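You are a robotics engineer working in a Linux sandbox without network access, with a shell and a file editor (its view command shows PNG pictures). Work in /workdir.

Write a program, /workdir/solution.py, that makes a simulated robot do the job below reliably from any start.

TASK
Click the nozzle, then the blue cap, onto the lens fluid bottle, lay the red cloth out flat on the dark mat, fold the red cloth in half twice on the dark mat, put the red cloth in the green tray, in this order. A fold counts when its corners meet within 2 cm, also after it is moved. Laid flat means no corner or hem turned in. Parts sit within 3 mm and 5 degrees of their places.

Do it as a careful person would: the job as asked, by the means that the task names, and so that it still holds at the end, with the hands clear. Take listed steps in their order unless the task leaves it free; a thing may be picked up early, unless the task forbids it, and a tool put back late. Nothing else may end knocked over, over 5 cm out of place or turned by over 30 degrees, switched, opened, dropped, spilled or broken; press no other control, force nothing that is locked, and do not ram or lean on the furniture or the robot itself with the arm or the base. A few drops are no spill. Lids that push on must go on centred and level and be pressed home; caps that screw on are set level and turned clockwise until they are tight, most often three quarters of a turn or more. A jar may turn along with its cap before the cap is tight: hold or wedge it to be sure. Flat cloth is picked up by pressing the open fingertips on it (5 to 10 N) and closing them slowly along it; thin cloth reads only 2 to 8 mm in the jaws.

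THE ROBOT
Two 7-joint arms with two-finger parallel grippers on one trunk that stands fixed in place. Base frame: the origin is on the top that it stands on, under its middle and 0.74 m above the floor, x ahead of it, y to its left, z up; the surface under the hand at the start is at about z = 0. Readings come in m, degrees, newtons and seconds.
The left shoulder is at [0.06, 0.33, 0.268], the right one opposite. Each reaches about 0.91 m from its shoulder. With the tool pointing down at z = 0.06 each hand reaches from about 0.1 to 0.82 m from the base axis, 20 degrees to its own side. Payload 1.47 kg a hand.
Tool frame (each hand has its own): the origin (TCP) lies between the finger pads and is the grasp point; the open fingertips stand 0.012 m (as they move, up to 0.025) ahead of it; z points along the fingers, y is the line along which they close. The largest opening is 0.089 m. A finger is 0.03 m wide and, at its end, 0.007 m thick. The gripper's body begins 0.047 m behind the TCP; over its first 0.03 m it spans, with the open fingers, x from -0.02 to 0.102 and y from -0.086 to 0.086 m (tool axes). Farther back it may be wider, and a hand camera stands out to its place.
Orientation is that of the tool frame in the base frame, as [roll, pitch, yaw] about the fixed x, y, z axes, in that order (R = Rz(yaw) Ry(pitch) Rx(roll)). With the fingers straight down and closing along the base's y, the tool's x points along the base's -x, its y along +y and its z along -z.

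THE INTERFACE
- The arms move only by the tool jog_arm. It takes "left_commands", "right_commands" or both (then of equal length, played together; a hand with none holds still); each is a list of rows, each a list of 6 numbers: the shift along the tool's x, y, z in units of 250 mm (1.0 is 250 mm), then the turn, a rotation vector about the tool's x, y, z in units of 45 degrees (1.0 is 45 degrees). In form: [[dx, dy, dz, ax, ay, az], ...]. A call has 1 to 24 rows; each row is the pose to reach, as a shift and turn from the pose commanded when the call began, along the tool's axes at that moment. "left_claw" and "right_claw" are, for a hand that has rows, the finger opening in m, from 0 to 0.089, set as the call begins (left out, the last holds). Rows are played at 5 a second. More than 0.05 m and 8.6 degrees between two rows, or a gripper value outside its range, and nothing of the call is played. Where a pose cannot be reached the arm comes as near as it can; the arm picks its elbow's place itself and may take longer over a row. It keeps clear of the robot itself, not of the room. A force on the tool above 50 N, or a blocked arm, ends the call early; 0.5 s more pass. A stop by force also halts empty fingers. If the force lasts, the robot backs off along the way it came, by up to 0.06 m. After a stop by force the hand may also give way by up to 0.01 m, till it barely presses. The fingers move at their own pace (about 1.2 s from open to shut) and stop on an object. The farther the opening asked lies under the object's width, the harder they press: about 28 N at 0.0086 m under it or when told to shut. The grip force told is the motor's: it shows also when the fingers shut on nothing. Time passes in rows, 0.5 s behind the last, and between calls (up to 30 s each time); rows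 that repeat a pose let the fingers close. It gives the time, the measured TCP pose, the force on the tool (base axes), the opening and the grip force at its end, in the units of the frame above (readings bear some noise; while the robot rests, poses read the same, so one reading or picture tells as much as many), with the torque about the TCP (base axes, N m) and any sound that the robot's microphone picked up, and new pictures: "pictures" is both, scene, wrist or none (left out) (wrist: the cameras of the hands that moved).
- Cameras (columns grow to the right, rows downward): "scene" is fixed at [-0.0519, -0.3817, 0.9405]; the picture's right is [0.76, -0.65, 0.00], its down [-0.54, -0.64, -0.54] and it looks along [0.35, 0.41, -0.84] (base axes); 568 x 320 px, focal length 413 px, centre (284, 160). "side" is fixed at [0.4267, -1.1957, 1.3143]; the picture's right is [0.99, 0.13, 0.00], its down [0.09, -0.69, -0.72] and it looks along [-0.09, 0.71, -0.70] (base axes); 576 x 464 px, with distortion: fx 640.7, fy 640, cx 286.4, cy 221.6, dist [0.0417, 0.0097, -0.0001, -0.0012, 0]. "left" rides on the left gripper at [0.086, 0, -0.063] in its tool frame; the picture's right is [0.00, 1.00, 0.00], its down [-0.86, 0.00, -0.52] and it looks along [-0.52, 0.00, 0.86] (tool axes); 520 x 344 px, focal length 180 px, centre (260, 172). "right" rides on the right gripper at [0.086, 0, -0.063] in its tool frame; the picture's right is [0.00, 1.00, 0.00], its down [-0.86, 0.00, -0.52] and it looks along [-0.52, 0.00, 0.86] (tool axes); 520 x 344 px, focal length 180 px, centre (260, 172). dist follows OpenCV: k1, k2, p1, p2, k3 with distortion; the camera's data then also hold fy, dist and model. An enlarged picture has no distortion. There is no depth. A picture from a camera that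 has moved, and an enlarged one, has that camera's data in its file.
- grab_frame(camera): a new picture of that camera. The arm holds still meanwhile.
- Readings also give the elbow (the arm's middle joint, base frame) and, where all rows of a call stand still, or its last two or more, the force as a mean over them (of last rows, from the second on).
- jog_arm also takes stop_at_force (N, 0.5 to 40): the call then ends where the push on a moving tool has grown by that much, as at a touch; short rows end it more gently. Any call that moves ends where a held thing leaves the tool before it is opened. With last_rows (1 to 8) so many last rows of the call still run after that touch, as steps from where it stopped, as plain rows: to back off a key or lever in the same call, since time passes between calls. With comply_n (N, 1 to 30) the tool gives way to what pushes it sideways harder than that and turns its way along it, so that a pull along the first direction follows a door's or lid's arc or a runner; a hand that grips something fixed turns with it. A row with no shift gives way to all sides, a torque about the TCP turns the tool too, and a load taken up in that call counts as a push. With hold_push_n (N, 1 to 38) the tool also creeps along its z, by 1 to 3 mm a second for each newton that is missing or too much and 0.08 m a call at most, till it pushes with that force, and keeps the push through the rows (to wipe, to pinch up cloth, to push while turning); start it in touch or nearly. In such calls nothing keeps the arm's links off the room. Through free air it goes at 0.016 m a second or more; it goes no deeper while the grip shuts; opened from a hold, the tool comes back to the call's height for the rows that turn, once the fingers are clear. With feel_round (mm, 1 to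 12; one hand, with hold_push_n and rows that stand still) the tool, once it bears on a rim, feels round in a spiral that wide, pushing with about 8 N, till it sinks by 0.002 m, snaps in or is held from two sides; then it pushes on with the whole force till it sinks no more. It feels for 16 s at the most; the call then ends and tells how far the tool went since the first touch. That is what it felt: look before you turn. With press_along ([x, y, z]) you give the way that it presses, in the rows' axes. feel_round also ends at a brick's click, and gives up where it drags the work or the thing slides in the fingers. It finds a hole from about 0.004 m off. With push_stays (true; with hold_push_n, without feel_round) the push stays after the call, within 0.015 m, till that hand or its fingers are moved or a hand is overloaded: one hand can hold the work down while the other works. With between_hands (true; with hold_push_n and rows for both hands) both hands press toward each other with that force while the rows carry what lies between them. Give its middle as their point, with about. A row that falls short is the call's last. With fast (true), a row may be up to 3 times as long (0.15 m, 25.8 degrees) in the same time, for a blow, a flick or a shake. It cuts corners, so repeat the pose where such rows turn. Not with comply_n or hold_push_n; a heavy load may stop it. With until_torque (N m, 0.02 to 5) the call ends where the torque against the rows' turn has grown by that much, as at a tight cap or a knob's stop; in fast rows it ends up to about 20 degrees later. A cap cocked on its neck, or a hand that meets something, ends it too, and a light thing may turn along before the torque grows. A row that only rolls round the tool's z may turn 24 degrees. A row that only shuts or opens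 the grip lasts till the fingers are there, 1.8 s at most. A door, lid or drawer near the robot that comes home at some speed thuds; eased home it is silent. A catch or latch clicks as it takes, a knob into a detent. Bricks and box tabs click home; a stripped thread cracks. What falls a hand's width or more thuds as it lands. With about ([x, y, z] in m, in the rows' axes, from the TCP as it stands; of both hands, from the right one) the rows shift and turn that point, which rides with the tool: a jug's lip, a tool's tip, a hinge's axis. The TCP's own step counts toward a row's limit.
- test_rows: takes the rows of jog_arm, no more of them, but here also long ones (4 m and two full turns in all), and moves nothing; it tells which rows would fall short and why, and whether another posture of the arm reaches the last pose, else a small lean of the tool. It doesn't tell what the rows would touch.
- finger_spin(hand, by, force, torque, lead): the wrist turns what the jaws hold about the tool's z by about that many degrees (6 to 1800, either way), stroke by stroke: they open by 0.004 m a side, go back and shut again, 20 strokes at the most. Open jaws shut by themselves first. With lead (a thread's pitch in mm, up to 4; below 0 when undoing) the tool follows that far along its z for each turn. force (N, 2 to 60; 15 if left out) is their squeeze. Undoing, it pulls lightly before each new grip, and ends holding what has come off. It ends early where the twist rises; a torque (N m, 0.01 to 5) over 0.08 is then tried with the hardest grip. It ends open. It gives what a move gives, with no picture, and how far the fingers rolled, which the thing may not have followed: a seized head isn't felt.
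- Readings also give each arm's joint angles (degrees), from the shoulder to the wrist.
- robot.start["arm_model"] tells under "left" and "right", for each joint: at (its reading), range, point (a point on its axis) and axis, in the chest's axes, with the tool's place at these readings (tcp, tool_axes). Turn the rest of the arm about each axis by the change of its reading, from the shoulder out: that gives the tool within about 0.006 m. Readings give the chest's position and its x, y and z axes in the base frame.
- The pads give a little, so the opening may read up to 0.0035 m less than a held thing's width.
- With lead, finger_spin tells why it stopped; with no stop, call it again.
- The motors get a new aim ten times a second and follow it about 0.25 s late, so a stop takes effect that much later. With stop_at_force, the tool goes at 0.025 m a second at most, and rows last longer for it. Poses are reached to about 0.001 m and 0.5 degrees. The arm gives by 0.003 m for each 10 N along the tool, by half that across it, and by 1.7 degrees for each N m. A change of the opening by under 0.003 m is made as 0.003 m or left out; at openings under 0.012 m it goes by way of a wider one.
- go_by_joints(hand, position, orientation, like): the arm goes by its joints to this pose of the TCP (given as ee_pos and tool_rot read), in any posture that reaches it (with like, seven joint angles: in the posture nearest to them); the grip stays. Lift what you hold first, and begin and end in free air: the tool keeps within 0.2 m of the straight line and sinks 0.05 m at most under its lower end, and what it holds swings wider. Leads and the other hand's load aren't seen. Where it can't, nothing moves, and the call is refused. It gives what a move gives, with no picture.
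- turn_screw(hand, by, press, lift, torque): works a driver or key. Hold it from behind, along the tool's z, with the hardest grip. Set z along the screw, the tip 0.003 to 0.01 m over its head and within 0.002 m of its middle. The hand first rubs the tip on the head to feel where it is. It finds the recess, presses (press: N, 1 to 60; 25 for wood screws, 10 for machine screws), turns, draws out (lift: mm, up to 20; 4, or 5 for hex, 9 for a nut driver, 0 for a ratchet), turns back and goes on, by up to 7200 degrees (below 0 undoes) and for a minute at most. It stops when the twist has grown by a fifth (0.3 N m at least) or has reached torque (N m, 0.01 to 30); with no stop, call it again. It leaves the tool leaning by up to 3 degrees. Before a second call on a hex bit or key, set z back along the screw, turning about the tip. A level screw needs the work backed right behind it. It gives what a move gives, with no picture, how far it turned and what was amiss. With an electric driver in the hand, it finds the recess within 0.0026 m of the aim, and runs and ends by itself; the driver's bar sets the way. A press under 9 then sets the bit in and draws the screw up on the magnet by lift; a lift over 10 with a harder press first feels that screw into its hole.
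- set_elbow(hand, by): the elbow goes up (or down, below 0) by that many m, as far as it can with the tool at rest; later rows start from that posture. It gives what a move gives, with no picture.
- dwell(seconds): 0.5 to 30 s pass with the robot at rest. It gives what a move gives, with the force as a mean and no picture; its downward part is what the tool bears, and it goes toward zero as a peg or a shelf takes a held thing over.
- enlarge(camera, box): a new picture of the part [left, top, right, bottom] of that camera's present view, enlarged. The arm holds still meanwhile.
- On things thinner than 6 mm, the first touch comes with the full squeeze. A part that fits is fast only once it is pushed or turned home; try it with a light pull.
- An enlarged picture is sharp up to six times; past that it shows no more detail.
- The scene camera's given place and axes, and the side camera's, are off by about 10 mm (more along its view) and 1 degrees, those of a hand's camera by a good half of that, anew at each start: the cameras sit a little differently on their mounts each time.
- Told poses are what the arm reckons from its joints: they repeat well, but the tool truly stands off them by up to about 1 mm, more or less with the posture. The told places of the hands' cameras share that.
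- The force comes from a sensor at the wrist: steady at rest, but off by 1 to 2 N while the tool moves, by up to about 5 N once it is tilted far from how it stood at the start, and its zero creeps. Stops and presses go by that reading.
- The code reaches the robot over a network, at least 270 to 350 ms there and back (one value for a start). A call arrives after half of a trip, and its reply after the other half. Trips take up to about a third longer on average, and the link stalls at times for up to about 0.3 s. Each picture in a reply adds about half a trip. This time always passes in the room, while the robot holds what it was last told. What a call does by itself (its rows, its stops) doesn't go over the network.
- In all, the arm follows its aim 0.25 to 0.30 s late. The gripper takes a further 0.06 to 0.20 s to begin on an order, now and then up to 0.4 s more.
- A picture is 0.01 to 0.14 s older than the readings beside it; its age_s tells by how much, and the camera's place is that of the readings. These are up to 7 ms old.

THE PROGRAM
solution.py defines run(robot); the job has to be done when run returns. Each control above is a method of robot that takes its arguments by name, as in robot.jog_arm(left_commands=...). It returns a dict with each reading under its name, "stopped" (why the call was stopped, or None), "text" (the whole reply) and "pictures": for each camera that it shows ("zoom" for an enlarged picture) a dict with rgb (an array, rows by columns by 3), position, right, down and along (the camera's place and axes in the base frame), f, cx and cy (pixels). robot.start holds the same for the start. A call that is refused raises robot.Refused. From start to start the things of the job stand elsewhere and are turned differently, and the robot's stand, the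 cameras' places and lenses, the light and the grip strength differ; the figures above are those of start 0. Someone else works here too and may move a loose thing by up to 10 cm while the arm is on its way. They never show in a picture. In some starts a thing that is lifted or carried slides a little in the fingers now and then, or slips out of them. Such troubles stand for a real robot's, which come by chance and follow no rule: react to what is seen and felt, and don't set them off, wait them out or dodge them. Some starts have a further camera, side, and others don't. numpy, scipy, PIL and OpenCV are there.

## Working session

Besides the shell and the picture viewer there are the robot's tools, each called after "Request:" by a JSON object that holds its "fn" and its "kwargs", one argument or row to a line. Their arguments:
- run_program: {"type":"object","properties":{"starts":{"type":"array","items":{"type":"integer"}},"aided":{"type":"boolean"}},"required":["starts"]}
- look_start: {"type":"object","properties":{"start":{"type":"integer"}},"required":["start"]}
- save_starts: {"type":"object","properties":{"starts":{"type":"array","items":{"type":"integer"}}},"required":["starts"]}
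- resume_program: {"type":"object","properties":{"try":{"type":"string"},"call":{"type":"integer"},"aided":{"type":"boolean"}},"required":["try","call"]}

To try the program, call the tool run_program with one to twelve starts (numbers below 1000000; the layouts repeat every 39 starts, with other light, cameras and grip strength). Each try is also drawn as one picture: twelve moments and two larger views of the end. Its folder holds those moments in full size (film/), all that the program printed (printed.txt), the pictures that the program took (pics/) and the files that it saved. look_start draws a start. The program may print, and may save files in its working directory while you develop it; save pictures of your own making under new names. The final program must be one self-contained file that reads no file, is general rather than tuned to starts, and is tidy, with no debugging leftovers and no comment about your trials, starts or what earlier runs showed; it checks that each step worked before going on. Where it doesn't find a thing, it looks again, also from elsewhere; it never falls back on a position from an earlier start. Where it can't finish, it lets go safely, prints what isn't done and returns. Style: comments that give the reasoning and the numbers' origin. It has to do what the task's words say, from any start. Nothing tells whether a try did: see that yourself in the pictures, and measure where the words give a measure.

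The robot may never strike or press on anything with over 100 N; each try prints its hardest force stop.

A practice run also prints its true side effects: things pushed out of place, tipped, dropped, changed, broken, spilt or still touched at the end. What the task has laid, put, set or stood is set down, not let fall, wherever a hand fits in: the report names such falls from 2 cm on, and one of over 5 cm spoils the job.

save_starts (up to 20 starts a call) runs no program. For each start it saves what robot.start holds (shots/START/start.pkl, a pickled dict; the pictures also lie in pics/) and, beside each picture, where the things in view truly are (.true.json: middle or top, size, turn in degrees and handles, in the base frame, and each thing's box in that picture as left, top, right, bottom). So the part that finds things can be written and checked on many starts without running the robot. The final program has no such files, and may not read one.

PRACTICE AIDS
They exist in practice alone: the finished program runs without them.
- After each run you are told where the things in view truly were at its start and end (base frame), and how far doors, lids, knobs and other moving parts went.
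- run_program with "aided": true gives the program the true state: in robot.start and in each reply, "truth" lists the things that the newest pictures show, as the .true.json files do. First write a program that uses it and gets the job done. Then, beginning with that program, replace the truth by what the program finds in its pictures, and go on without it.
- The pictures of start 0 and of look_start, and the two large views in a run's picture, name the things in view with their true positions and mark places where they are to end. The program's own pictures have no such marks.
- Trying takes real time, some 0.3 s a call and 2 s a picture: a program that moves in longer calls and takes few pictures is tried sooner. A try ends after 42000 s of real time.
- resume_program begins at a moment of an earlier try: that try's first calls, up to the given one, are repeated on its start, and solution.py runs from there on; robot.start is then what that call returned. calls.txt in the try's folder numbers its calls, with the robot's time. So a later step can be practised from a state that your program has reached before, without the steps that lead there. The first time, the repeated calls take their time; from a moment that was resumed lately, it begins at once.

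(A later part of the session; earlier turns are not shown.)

```bash
cd /workdir && cat build.sh && wc -l dev/*.py && ls tools
```

```text
#!/bin/sh
cd /workdir; f=""; for p in "$@"; do f="$f dev/$p.py"; done; cat $f > solution.py; python3 -m py_compile solution.py
    37 dev/aid.py
    13 dev/aid2.py
    33 dev/aid3.py
   347 dev/assemble.py
   344 dev/assemble_v4.py
   147 dev/bench.py
   126 dev/bench_v4.py
   213 dev/cloth.py
   176 dev/cloth_v2.py
   184 dev/cloth_v3.py
   179 dev/cloth_v4.py
   208 dev/cloth_v5.py
   135 dev/clothsee.py
    40 dev/devtools.py
    23 dev/e1.py
    24 dev/e2.py
    24 dev/e3.py
    18 dev/e4.py
   363 dev/flatten.py
   284 dev/flatten_v2.py
   302 dev/flatten_v4.py
   319 dev/flatten_v5.py
   247 dev/fold.py
    86 dev/fold2x.py
   173 dev/fold_v2.py
   193 dev/fold_v3.py
   247 dev/fold_v4.py
   256 dev/fold_v5.py
   251 dev/fold_v6.py
    92 dev/lib0.py
   233 dev/motion.py
   215 dev/motion_v4.py
   410 dev/old_cloth.py
    34 dev/r10.py
    17 dev/r11.py
    46 dev/r12.py
     9 dev/r13.py
    26 dev/r14.py
    57 dev/r15.py
    48 dev/r16.py
    34 dev/r17.py
    37 dev/r18.py
    42 dev/r19.py
     3 dev/r6.py
     9 dev/r7.py
    27 dev/r8.py
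    43 dev/r9.py
    21 dev/res.py
    77 dev/space.py
    75 dev/space_v4.py
   137 dev/things.py
   226 dev/vision.py
    37 dev/x1.py
    18 dev/x2.py
    34 dev/x3.py
    56 dev/x4.py
   133 dev/x5.py
   110 dev/x6.py
    69 dev/x7.py
    34 dev/xbase.py
  7401 total
armgap.py
c0.py
common.py
crop.py
dry.py
f2.py
flatfeat.py
flow.py
grid.py
grips.py
lay.py
ld.py
mesh.py
mont.py
pinches.py
plan.py
seq.py
sheet.py
steps.py
t_cal.py
t_cal2.py
t_m.py
t_mat.py
t_plan.py
tips.py
top.py
vs.py
```

```bash
cd /workdir && cat dev/flatten.py
```

```text
def grips_at(shape, tip, toward):
    """Places to pinch a tip, each with the azimuth of the ridge that the jaws will raise; the best first."""
    arms = sorted(tip.arms, key=lambda arm: -arm @ toward)
    if 72 < tip.angle < 108 and tip.chance > 0.3:
        # A square corner is taken just inside one hem, best with the ridge along the line that will be
        # pulled taut; a tab stays under the outer finger, which later draws the ridge out again.
        grips = [(tip.xy + along * 0.013 + across * 0.031, azimuth(-along)) for along, across in (arms, arms[::-1])]
        grips = [grip for grip in grips if shape.depth(grip[0]) > 0.007]
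        if grips:
            return grips
    # Otherwise go in toward the bulk of the cloth nearby: a crease made close to a corner stays as a dog-ear.
    cloth = shape.plan.place(np.argwhere(shape.mask)[::5, ::-1])
    inward = unit(cloth[np.linalg.norm(cloth - tip.xy, axis=1) < 0.06].mean(axis=0) - tip.xy)
    if tip.angle > 140:
        return [(tip.xy + inward * 0.031, azimuth(inward) + 90 + turn) for turn in (0, 30, -30)]
    return [(tip.xy + inward * 0.045, azimuth(-inward) + turn) for turn in (0, 35, -35)]


def pair_worth(shape, a, b):
    """How well two tips promise to open the cloth. Best are the two ends of one hem."""
    length, worth = dist(a.xy, b.xy), 0.0
    for tip, other in ((a, b), (b, a)):
        aside = np.degrees(np.arccos(np.clip(max(arm @ unit(other.xy - tip.xy) for arm in tip.arms), -1, 1)))
        worth += tip.chance * np.interp(aside, (12, 35), (2.0, 1.0))
    # Tips farther apart than a hem is long would fold the cloth to a triangle.
    return worth + np.interp(length, (0.15, 0.27, 0.305, 0.33), (0.0, 1.0, 1.0, -0.5 if shape.area < 0.4 * SIDE ** 2 else -2.5))


def hem_pairs(shape, corner):
    """(worth, corner, point) for points part of the way along a corner's two hems.

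    Hung from such a pair, the cloth lets the corner's other hem fall straight, which brings out the next corner.
    """
    for way, length in itertools.product((1, -1), (0.17, 0.2, 0.145)):
        along = shape.follow(corner, way)
        beyond = along[np.linalg.norm(shape.line[along] - corner.xy, axis=1) > length]
        if len(beyond):
            point = Tip(shape, beyond[0])
            point.angle, point.chance = 180, 0.0
            point.k = "h"  #DEV
            # Of a heap, hardly any other tip is what it seems.
            yield 2 * corner.chance + 8 * min(shape.straight_run(corner, way), 0.15) - 3 * abs(length - 0.17) \
                + (0.7 if shape.area < 0.4 * SIDE ** 2 else -0.4), corner, point


class Flattener(ClothWork):
    """Lays the cloth out flat on the mat."""

    def __init__(self, bench):
        super().__init__(bench)
        self.random = np.random.default_rng(0)
        self.last_held, self.missed, self.last_area, self.chanciness = [], [], 0.0, 0.0
        self.swept, self.pulls, self.slides, self.turned = [], 0, 0, False
        # The flat cloth is to lie as far right as tray and bottle allow, for the right arm's reach.
        mat = self.room.mat
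        for y in np.arange(max(mat.middle[1] - 0.06, 0.10), mat.middle[1] + 0.08, 0.01):
            sheet = Rectangle((0.41, y), 0, (SIDE + 0.08, SIDE))
            hem = np.linspace(*sheet.corners()[2:], 9)
            if self.room.tray.outside(hem).min() > 0.04 and sheet.outside(self.room.things["bottle"]) > 0.07:
                break
        self.place = sheet.middle

    def lay_flat(self):
        """Spread the cloth by its best corners until it lies open, then sweep out what is left."""
        self.swept, self.pulls, self.slides, self.turned = [], 0, 0, False
        for _ in range(ROUNDS):
            shape = self.view(tag="flat")
            try:
                if not self.improve(shape):
                    return shape
            except Setback as setback:
                print("Trying again:", setback)
        raise Failed("the cloth would not lie flat")

    def improve(self, shape):
        """Do the one thing that the cloth needs most. False if it lies flat already."""
        on_mat = self.room.mat.outside(shape.line).max() < 0 < self.room.tray.outside(shape.line).min() - 0.005
        # Turned over, the cloth has the strip that was held lying on its top, and is that much shorter.
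        area, side = (0.66, 0.18) if self.turned else (0.8, 0.22)
        lies_open = shape.area > area * SIDE ** 2 and shape.sides.min() > side and shape.missing.max() < 0.05
        if lies_open and not on_mat and self.slide(shape, self.place - shape.middle):
            return True
        if on_mat and lies_open:
            faults = self.faults(shape)
            LOG("FAULTS", [(round(1000 * f[0]), f[1], f[2]) for f in faults if f[0] > 0.008])  #DEV
            if self.sweep_worst(shape, faults):
                return True
            # Creases shorten a lane a little, but a turned hem costs 5 % of the area and a turned corner 10 mm.
            if max(faults)[0] < (0.02 if shape.area > 0.995 * SIDE ** 2 and shape.missing.max() < 0.009 else 0.012):
                self.pulls += 1
                return self.pulls <= 2 and self.square_up(shape)
        # What sweeping leaves is folded under. A large flap falls open when the cloth hangs; a
        # small one has set, and has to come to the top.
        stuck = shape.area < self.last_area + 0.03 * SIDE ** 2
        turn_over = on_mat and lies_open and len(self.swept) > 0 and (stuck or shape.missing.max() < 0.025)
        plans = self.plan_spread(shape, stuck, turn_over, self.last_held)
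        self.swept, self.pulls, self.slides, self.turned = [], 0, 0, turn_over
        self.last_held, self.last_area = [], 0.0 if turn_over else shape.area
        for poses, path, way in itertools.islice(plans, 3):
            if self.feasible(poses, path):
                self.spread(poses, path, way)
                return True
        self.fetch(shape)
        return True

    def slide(self, shape, by):
        """Drag the open cloth along the mat, pressing on its leading corner. False if that can't be done."""
        self.slides += 1
        corner = max(shape.corners, key=lambda corner: corner @ by)
        xy, options = corner + unit(shape.middle - corner) * 0.045, []
        for hand, turn in itertools.product(HANDS, range(0, 360, 45)):
            poses = [by_fingertips(hand, place, arm_azimuth(hand, xy) + turn) for place in (xy, xy + by)]
            room = min(self.grip_room({hand: pose}) for pose in poses)
            room = min(room, self.room.margin({**self.bench.parking, **above({hand: poses[0]})}))
            options.append((min(room, 0.015) - strain({hand: poses[0]}), room, hand, *poses))
        _, room, hand, first, last = max(options, key=lambda option: option[0])
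        LOG("SLIDE room %.3f" % room, hand, xy, by)  #DEV
        if room < 0 or self.slides > 3:
            return False
        mark(self, [xy, xy + by], "slide")  #DEV
        self.hover({hand: first})
        self.set_on({hand: first}, 0.012)
        self.bench.stay([hand], 2, hold_push_n=4)
        self.bench.shift([hand], by, speed=0.05, rest=1, hold_push_n=4)
        self.withdraw([hand])
        self.room.things["cloth"] = shape.middle + by
        self.swept = [(xy + by, way, shortfall) for xy, way, shortfall in self.swept]
        return True

    def feasible(self, poses, path):
        """Bring the hands over their grips, and ask the robot whether it could go on from there."""
        try:
            self.hover(poses)
        except Setback:
            return False
        return self.bench.can_go({hand: [poses[hand]] + steps for hand, steps in by_hand(path).items()})

    def fetch(self, shape):
        """Lift the cloth by one tip, so that it unfolds by its weight, and draw it out on the mat."""
        options = []
        for tip in shape.tips:
            worth = tip.chance + 0.2 * self.random.random()
            for xy, ridge in grips_at(shape, tip, tip.arms[0])[:2]:
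                for hand in HANDS:
                    for yaw in (ridge, ridge + 180):
                        pose = astride(hand, xy, yaw)
                        # In the end the cloth trails behind the hand as it lay, with the same face up.
                        last = pose.yaw + wrap(azimuth(-self.DRAW[hand]) - azimuth(tip.inward))
                        twist = abs(last - arm_azimuth(hand, self.place))
                        if self.grip_room({hand: pose}) > 0:
                            cost = np.linalg.norm(pose.lean) / 30 + max(twist - 100, 0) / 200 + arm_radius(hand, xy)
                            options.append((worth - cost - 30 * strain({hand: pose}), hand, pose, last))
        if not options:
            raise Failed("the cloth shows no tip to take it by")
        _, hand, pose, last = max(options, key=lambda option: option[0])
        mark(self, [pose.xy], "fetch " + hand[0])  #DEV
        self.hover({hand: pose})
        if self.pinch({hand: pose}):
            self.draw_out(hand, last)
        else:
            self.withdraw([hand])

    DRAW = {"left": heading(80), "right": heading(-80)}     # each hand draws toward its own side

    def draw_out(self, hand, yaw):
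        """Carry the cloth, hanging from one hand, to the other side of the mat and draw it back across."""
        bench, way = self.bench, self.DRAW[hand]
        held = bench.aim[hand].but(lean=(0, 0))
        yaw = np.clip(yaw, *(arm_azimuth(hand, self.place) + np.array([-125, 125])))
        middle = self.room.mat.middle
        ends = [Pose(self.place + way * 0.15 + (-0.05, 0.03 + aside), 0.03, yaw) for aside in np.arange(0, 0.08, 0.01)]
        end = max(ends, key=lambda end: min(self.room.margin({hand: within_reach(hand, end.but(xy=end.xy + way * 0.02))}), 0.008)).xy
        start = end - way * 0.335
        start[1] = np.clip(start[1], middle[1] - 0.13, bench.parking["left"].xy[1] - 0.22)
        # Hanging by a corner the cloth is 0.41 m long; from 0.54 m it clears the bottle.
        high = [held.but(z=0.25), held.but(z=0.54), Pose((held.xy + start) / 2, 0.54, (held.yaw + yaw) / 2),
                Pose(start, 0.48, yaw)]
        self.carry([{hand: pose} for pose in high], rest=5)
        low = [Pose(start + way * 0.01, 0.40, yaw)] + [Pose(end + way * run, z, yaw) for run, z in ((-0.025, 0.07), (0.005, 0.045), (0, 0.03))]
        self.carry([{hand: pose} for pose in low], speed=0.15)
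        self.unpinch([hand], way)
        self.room.things["cloth"] = self.place

    def plan_spread(self, shape, stuck, turn_over, last_held):
        """Grips on pairs of tips that the two hands can take, with the way to carry them; the most promising first."""
        offers = [(pair_worth(shape, a, b), a, b) for a, b in itertools.combinations(shape.tips, 2)]
        offers += [pair for tip in shape.tips if tip.chance > 0.4 and not turn_over for pair in hem_pairs(shape, tip)]
        pairs = []
        for worth, a, b in offers:
            # The same two tips again would only bring the same result.
            again = sum(min(dist(xy, a.xy), dist(xy, b.xy)) < 0.07 for xy in last_held) == 2
            missed = sum(min(dist(xy, a.xy), dist(xy, b.xy)) < 0.05 for xy in self.missed)
            if dist(a.xy, b.xy) > 0.12 and worth > 0:
                pairs.append((worth + self.chanciness * self.random.random() - 2.0 * (again and stuck) - missed, a, b))
        self.chanciness = min(self.chanciness + 0.1, 0.5)
        for _, a, b in sorted(pairs, key=lambda pair: -pair[0])[:12]:
            ways = [*self.ways_to_hang(shape, a, b, turn_over), *self.ways_to_hang(shape, b, a, turn_over)]
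            if ways:
                LOG("PAIR", a.k, b.k, round(dist(a.xy, b.xy), 2), "worth %.2f" % _, "over", turn_over)  #DEV
                yield max(ways, key=lambda option: option[0])[1:]

    def stances(self, shape, hand, tip, toward):
        """(cost, pose) for the ways in which a hand can stand on a tip."""
        for rank, (xy, ridge) in enumerate(grips_at(shape, tip, toward)):
            for flip, lean in itertools.product((0, 180), (0, 12)):
                # Hands that stand close have to lean away from each other.
                pose = astride(hand, xy, ridge + flip, heading(ridge) * lean * np.sign(heading(ridge) @ toward))
                if self.grip_room({hand: pose}) > 0.002:
                    yield rank / 200 + flip / 90000 + np.linalg.norm(pose.lean) / 1500, pose

    def ways_to_hang(self, shape, left, right, turn_over):
        """Workable ways (score, grips, path, direction of the lay) for these tips in these hands."""
        line = unit(left.xy - right.xy)
        if abs(wrap(90 - azimuth(line))) > 115:
            return
        stances = itertools.product(self.stances(shape, "left", left, -line), self.stances(shape, "right", right, line))
        grips = ((a + b, dict(zip(HANDS, poses))) for (a, b), poses in
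                 sorted((tuple(zip(*pair)) for pair in stances), key=lambda pair: sum(pair[0])))
        for cost, poses in itertools.islice((grip for grip in grips if self.grip_room(grip[1]) > 0.002), 6):
            # Drawn on the way that it already trails, the cloth keeps the same face up.
            middle, turn = midpoint(poses), wrap(90 - bearing(poses))
            way = 1 if ((middle - shape.middle) @ heading(-turn) > -0.02) != turn_over else -1
            hang = np.array([0.225 if way > 0 else self.room.mat.middle[0] + 0.18, self.place[1]])
            # Off the mat the cloth goes up first, to pass over the bottle.
            shares = np.linspace(0, 1, 7) ** (1 if self.room.mat.outside(shape.middle) < 0 else 2.2)
            path = [carried(upright(poses), middle + (hang - middle) * t, z, turn * t)
                    for t, z in zip(shares, (0.14, 0.25, 0.36, 0.38, 0.38, 0.38, 0.38))]
            # Near the end of its range a wrist stops turning along, and the cloth twists instead.
            twist = 0.0
            for step, share in zip(path, shares):
                for hand, limits in (("left", (-150, 140)), ("right", (-105, 190))):
                    free, middle_yaw = step[hand].yaw, arm_azimuth(hand, step[hand].xy)
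                    yaw = free + (np.clip(free, *limits) - free) * min(1, 3 * share)
                    step[hand].yaw = np.clip(yaw, middle_yaw - 163, middle_yaw + 163)
                    twist = max(twist, abs(step[hand].yaw - free))
            steps = [poses] + [eased(step) for step in path]
            halfway = [{hand: a[hand].toward(b[hand], 0.5) for hand in HANDS} for a, b in zip(steps, steps[1:])]
            room = min(self.path_room(path), *(self.room.margin(step) + 0.005 for step in halfway))
            if room > 0.002:
                room = min(room, 0.01) + min(self.path_room(self.lay_path(path[-1], way, self.place[1])[-1:]), 0) / 2
                yield room - (abs(turn) + 10 * twist) / 30000 - cost, poses, path, way

    @staticmethod
    def lay_path(poses, way, y):
        """Steps that draw the hanging cloth down; the last is where the hands end after letting go.

        It hangs 0.25 m long, and drawing it 0.025 m farther than that pulls it straight. The hands
        land moving backward, so that the tab beyond the jaws is spread out instead of tucked under.
        """
        return [carried(upright(poses), np.array([midpoint(poses)[0] + way * run, y]), z)
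                for run, z in ((0.01, 0.29), (0.225, 0.08), (0.285, 0.056), (0.262, 0.03), (0.313, 0.03))]

    def pull_taut(self):
        """Part the hands until the cloth between them pulls with 2 N, then ease off."""
        bench = self.bench
        poses = dict(bench.aim)
        middle, z = midpoint(poses), poses["left"].z
        # Grips on opposite corners are 0.35 m apart; a pull along that line would skew the weave.
        bench.move(carried(poses, middle, z, wider=0.34 - width(poses)), speed=0.025, stop_at_force=2)
        return carried(poses, middle, z, wider=width(bench.aim) - 0.005 - width(poses))

    def spread(self, poses, path, way):
        """Hang the cloth from two tips, pull them apart and draw it down flat across the mat."""
        bench = self.bench
        mark(self, [p.xy for p in poses.values()], "way %d" % way)  #DEV
        held = self.pinch(poses)
        self.missed = [] if len(held) == 2 else self.missed + [poses[hand].xy for hand in HANDS if hand not in held]
        if len(held) < 2:
            return self.unpinch(HANDS)
        self.carry(path)
        taut = self.pull_taut()
        held = self.holding(HANDS)
        LOG("TAUT %.3f" % width(taut), held)  #DEV
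        if len(held) < 2:
            for hand in HANDS:
                if hand not in held:
                    bench.park(hand)
            for hand in held:
                self.draw_out(hand, bench.aim[hand].yaw)
            return
        bench.move(taut, rest=5)
        lays = [self.lay_path(taut, way, self.place[1] + aside) for aside in np.arange(0, 0.09, 0.01)]
        lay = max(lays, key=lambda lay: min(self.path_room(lay[1:]), 0.008))
        # The arms cut corners, so they rest before they turn back.
        self.carry(lay[:3], speed=0.15, rest=1)
        self.carry(lay[3:4], speed=0.06)
        self.last_held = [pose.xy for pose in lay[-1].values()]
        self.unpinch(HANDS, (way, 0), opening=0.036, drag=0.035)
        self.room.things["cloth"] = midpoint(lay[-1]) - (way * 0.13, 0)

    def faults(self, shape):
        """(shortfall, side, share) for the lanes along both hems and the middle, toward each side."""
        return [(SIDE - np.ptp(shape.span(*shape.lane(side, share))), side, share)
                for side in range(4) for share in (0.02, 0.5, 0.98)]

    def sweep_worst(self, shape, faults):
        """Sweep along the lane that falls shortest, unless that has proved of no use. True if anything was done."""
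        options, swept = [], self.swept
        for shortfall, side, share in faults:
            start, end = shape.lane(side, share)
            # The fault lies at the end where the outline falls back, or else where the shading is uneven.
            cut = dist(start, end) - shape.span(start, end)[1]
            start, end = shape.lane(side, np.clip(share, 0.06, 0.94))
            way = unit(end - start)
            rough = shape.roughness(end - way * 0.08, end - way * 0.006)
            in_vain = [was for xy, along, was in swept if was < shortfall + 0.004
                       and dist(xy, end) < 0.06 and (along @ way > 0.7 or shortfall > 0.014)]
            if shortfall > 0.008 and not in_vain and sum(was < shortfall + 0.004 for _, _, was in swept[-2:]) < 2:
                options.append((shortfall + 2 * cut + rough / 50, shortfall, start, end))
        if not options or len(swept) >= 8:
            return False
        options.sort(key=lambda option: -option[0])
        for rank, (_, shortfall, start, end) in enumerate(options):
            way = unit(end - start)
            # The finger starts behind the free edge of anything that is folded back, and runs out past the hem.
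            if self.sweep(start + way * 0.045, end - way * (min(shortfall, 0.09) + 0.035), start + way * (SIDE + 0.012), shape.middle):
                swept.append((end, way, shortfall))
                return True
            # Where the hands have no room for the worst fault, the cloth is moved.
            if rank == 0 and shortfall > 0.012 and self.slide(shape, 0.04 * unit(self.place + (0, 0.03) - end)):
                return True
        return False

    def sweep(self, pin, start, end, middle):
        """Hold the cloth down with one hand and slide the other's fingertips over it. False if they can't."""
        bench, way, options = self.bench, unit(end - start), []
        inward = left_of(way) * np.sign(left_of(way) @ (middle - pin))
        for hand, (inset, back) in itertools.product(HANDS, ((0.0, 0), (0.0, 14), (0.03, 14))):
            # The hand that holds may lean back toward its shoulder, out of the other arm's way.
            held = heading(arm_azimuth(OTHER[hand], pin)) * back
            for lean, side, turn in np.ndindex(3, 2, 4):
                poses = {hand: by_fingertips(hand, start, azimuth(way) + 90 + 180 * side, way * 12 * lean),
                         OTHER[hand]: by_fingertips(OTHER[hand], pin + inward * inset, azimuth(way) + 90 * turn, held)}
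                last = within_reach(hand, poses[hand].but(xy=poses[hand].xy + end - start))
                room = min(self.grip_room(poses), self.grip_room({**poses, hand: last}))
                options.append((min(room, 0.015) - strain(poses) - inset / 3 - (room < 0), room, hand, poses, last))
        _, room, hand, poses, last = max(options, key=lambda option: option[0])
        LOG("SWEEP room %.3f" % room, hand, start, end)  #DEV
        if room < 0:
            return False
        mark(self, [start, end], "sweep")  #DEV
        self.hover(poses)
        self.set_on(poses, 0.012)
        bench.stay([OTHER[hand]], 3, hold_push_n=8)
        bench.stay([hand], 2, hold_push_n=3)
        bench.move({hand: last.but(z=bench.aim[hand].z)}, speed=0.04, rest=1, hold_push_n=3)
        self.withdraw(HANDS)
        return True

    def square_up(self, shape):
        """Pull the shorter diagonal out: a woven cloth keeps a skew, which would part the folded corners."""
        diagonals = np.linalg.norm(shape.corners[:2] - shape.corners[2:], axis=1)
        LOG("SKEW", diagonals)  #DEV
        if np.ptp(diagonals) < 0.006:
            return False
        ends = shape.corners[int(np.argmin(diagonals))::2]
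        for a, b in (ends, ends[::-1]):
            way = unit(b - a)
            if self.sweep(a + way * 0.04, b - way * 0.04, b + way * (np.ptp(diagonals) / 2 + 0.006 - 0.04), shape.middle):
                return True
        return False
```

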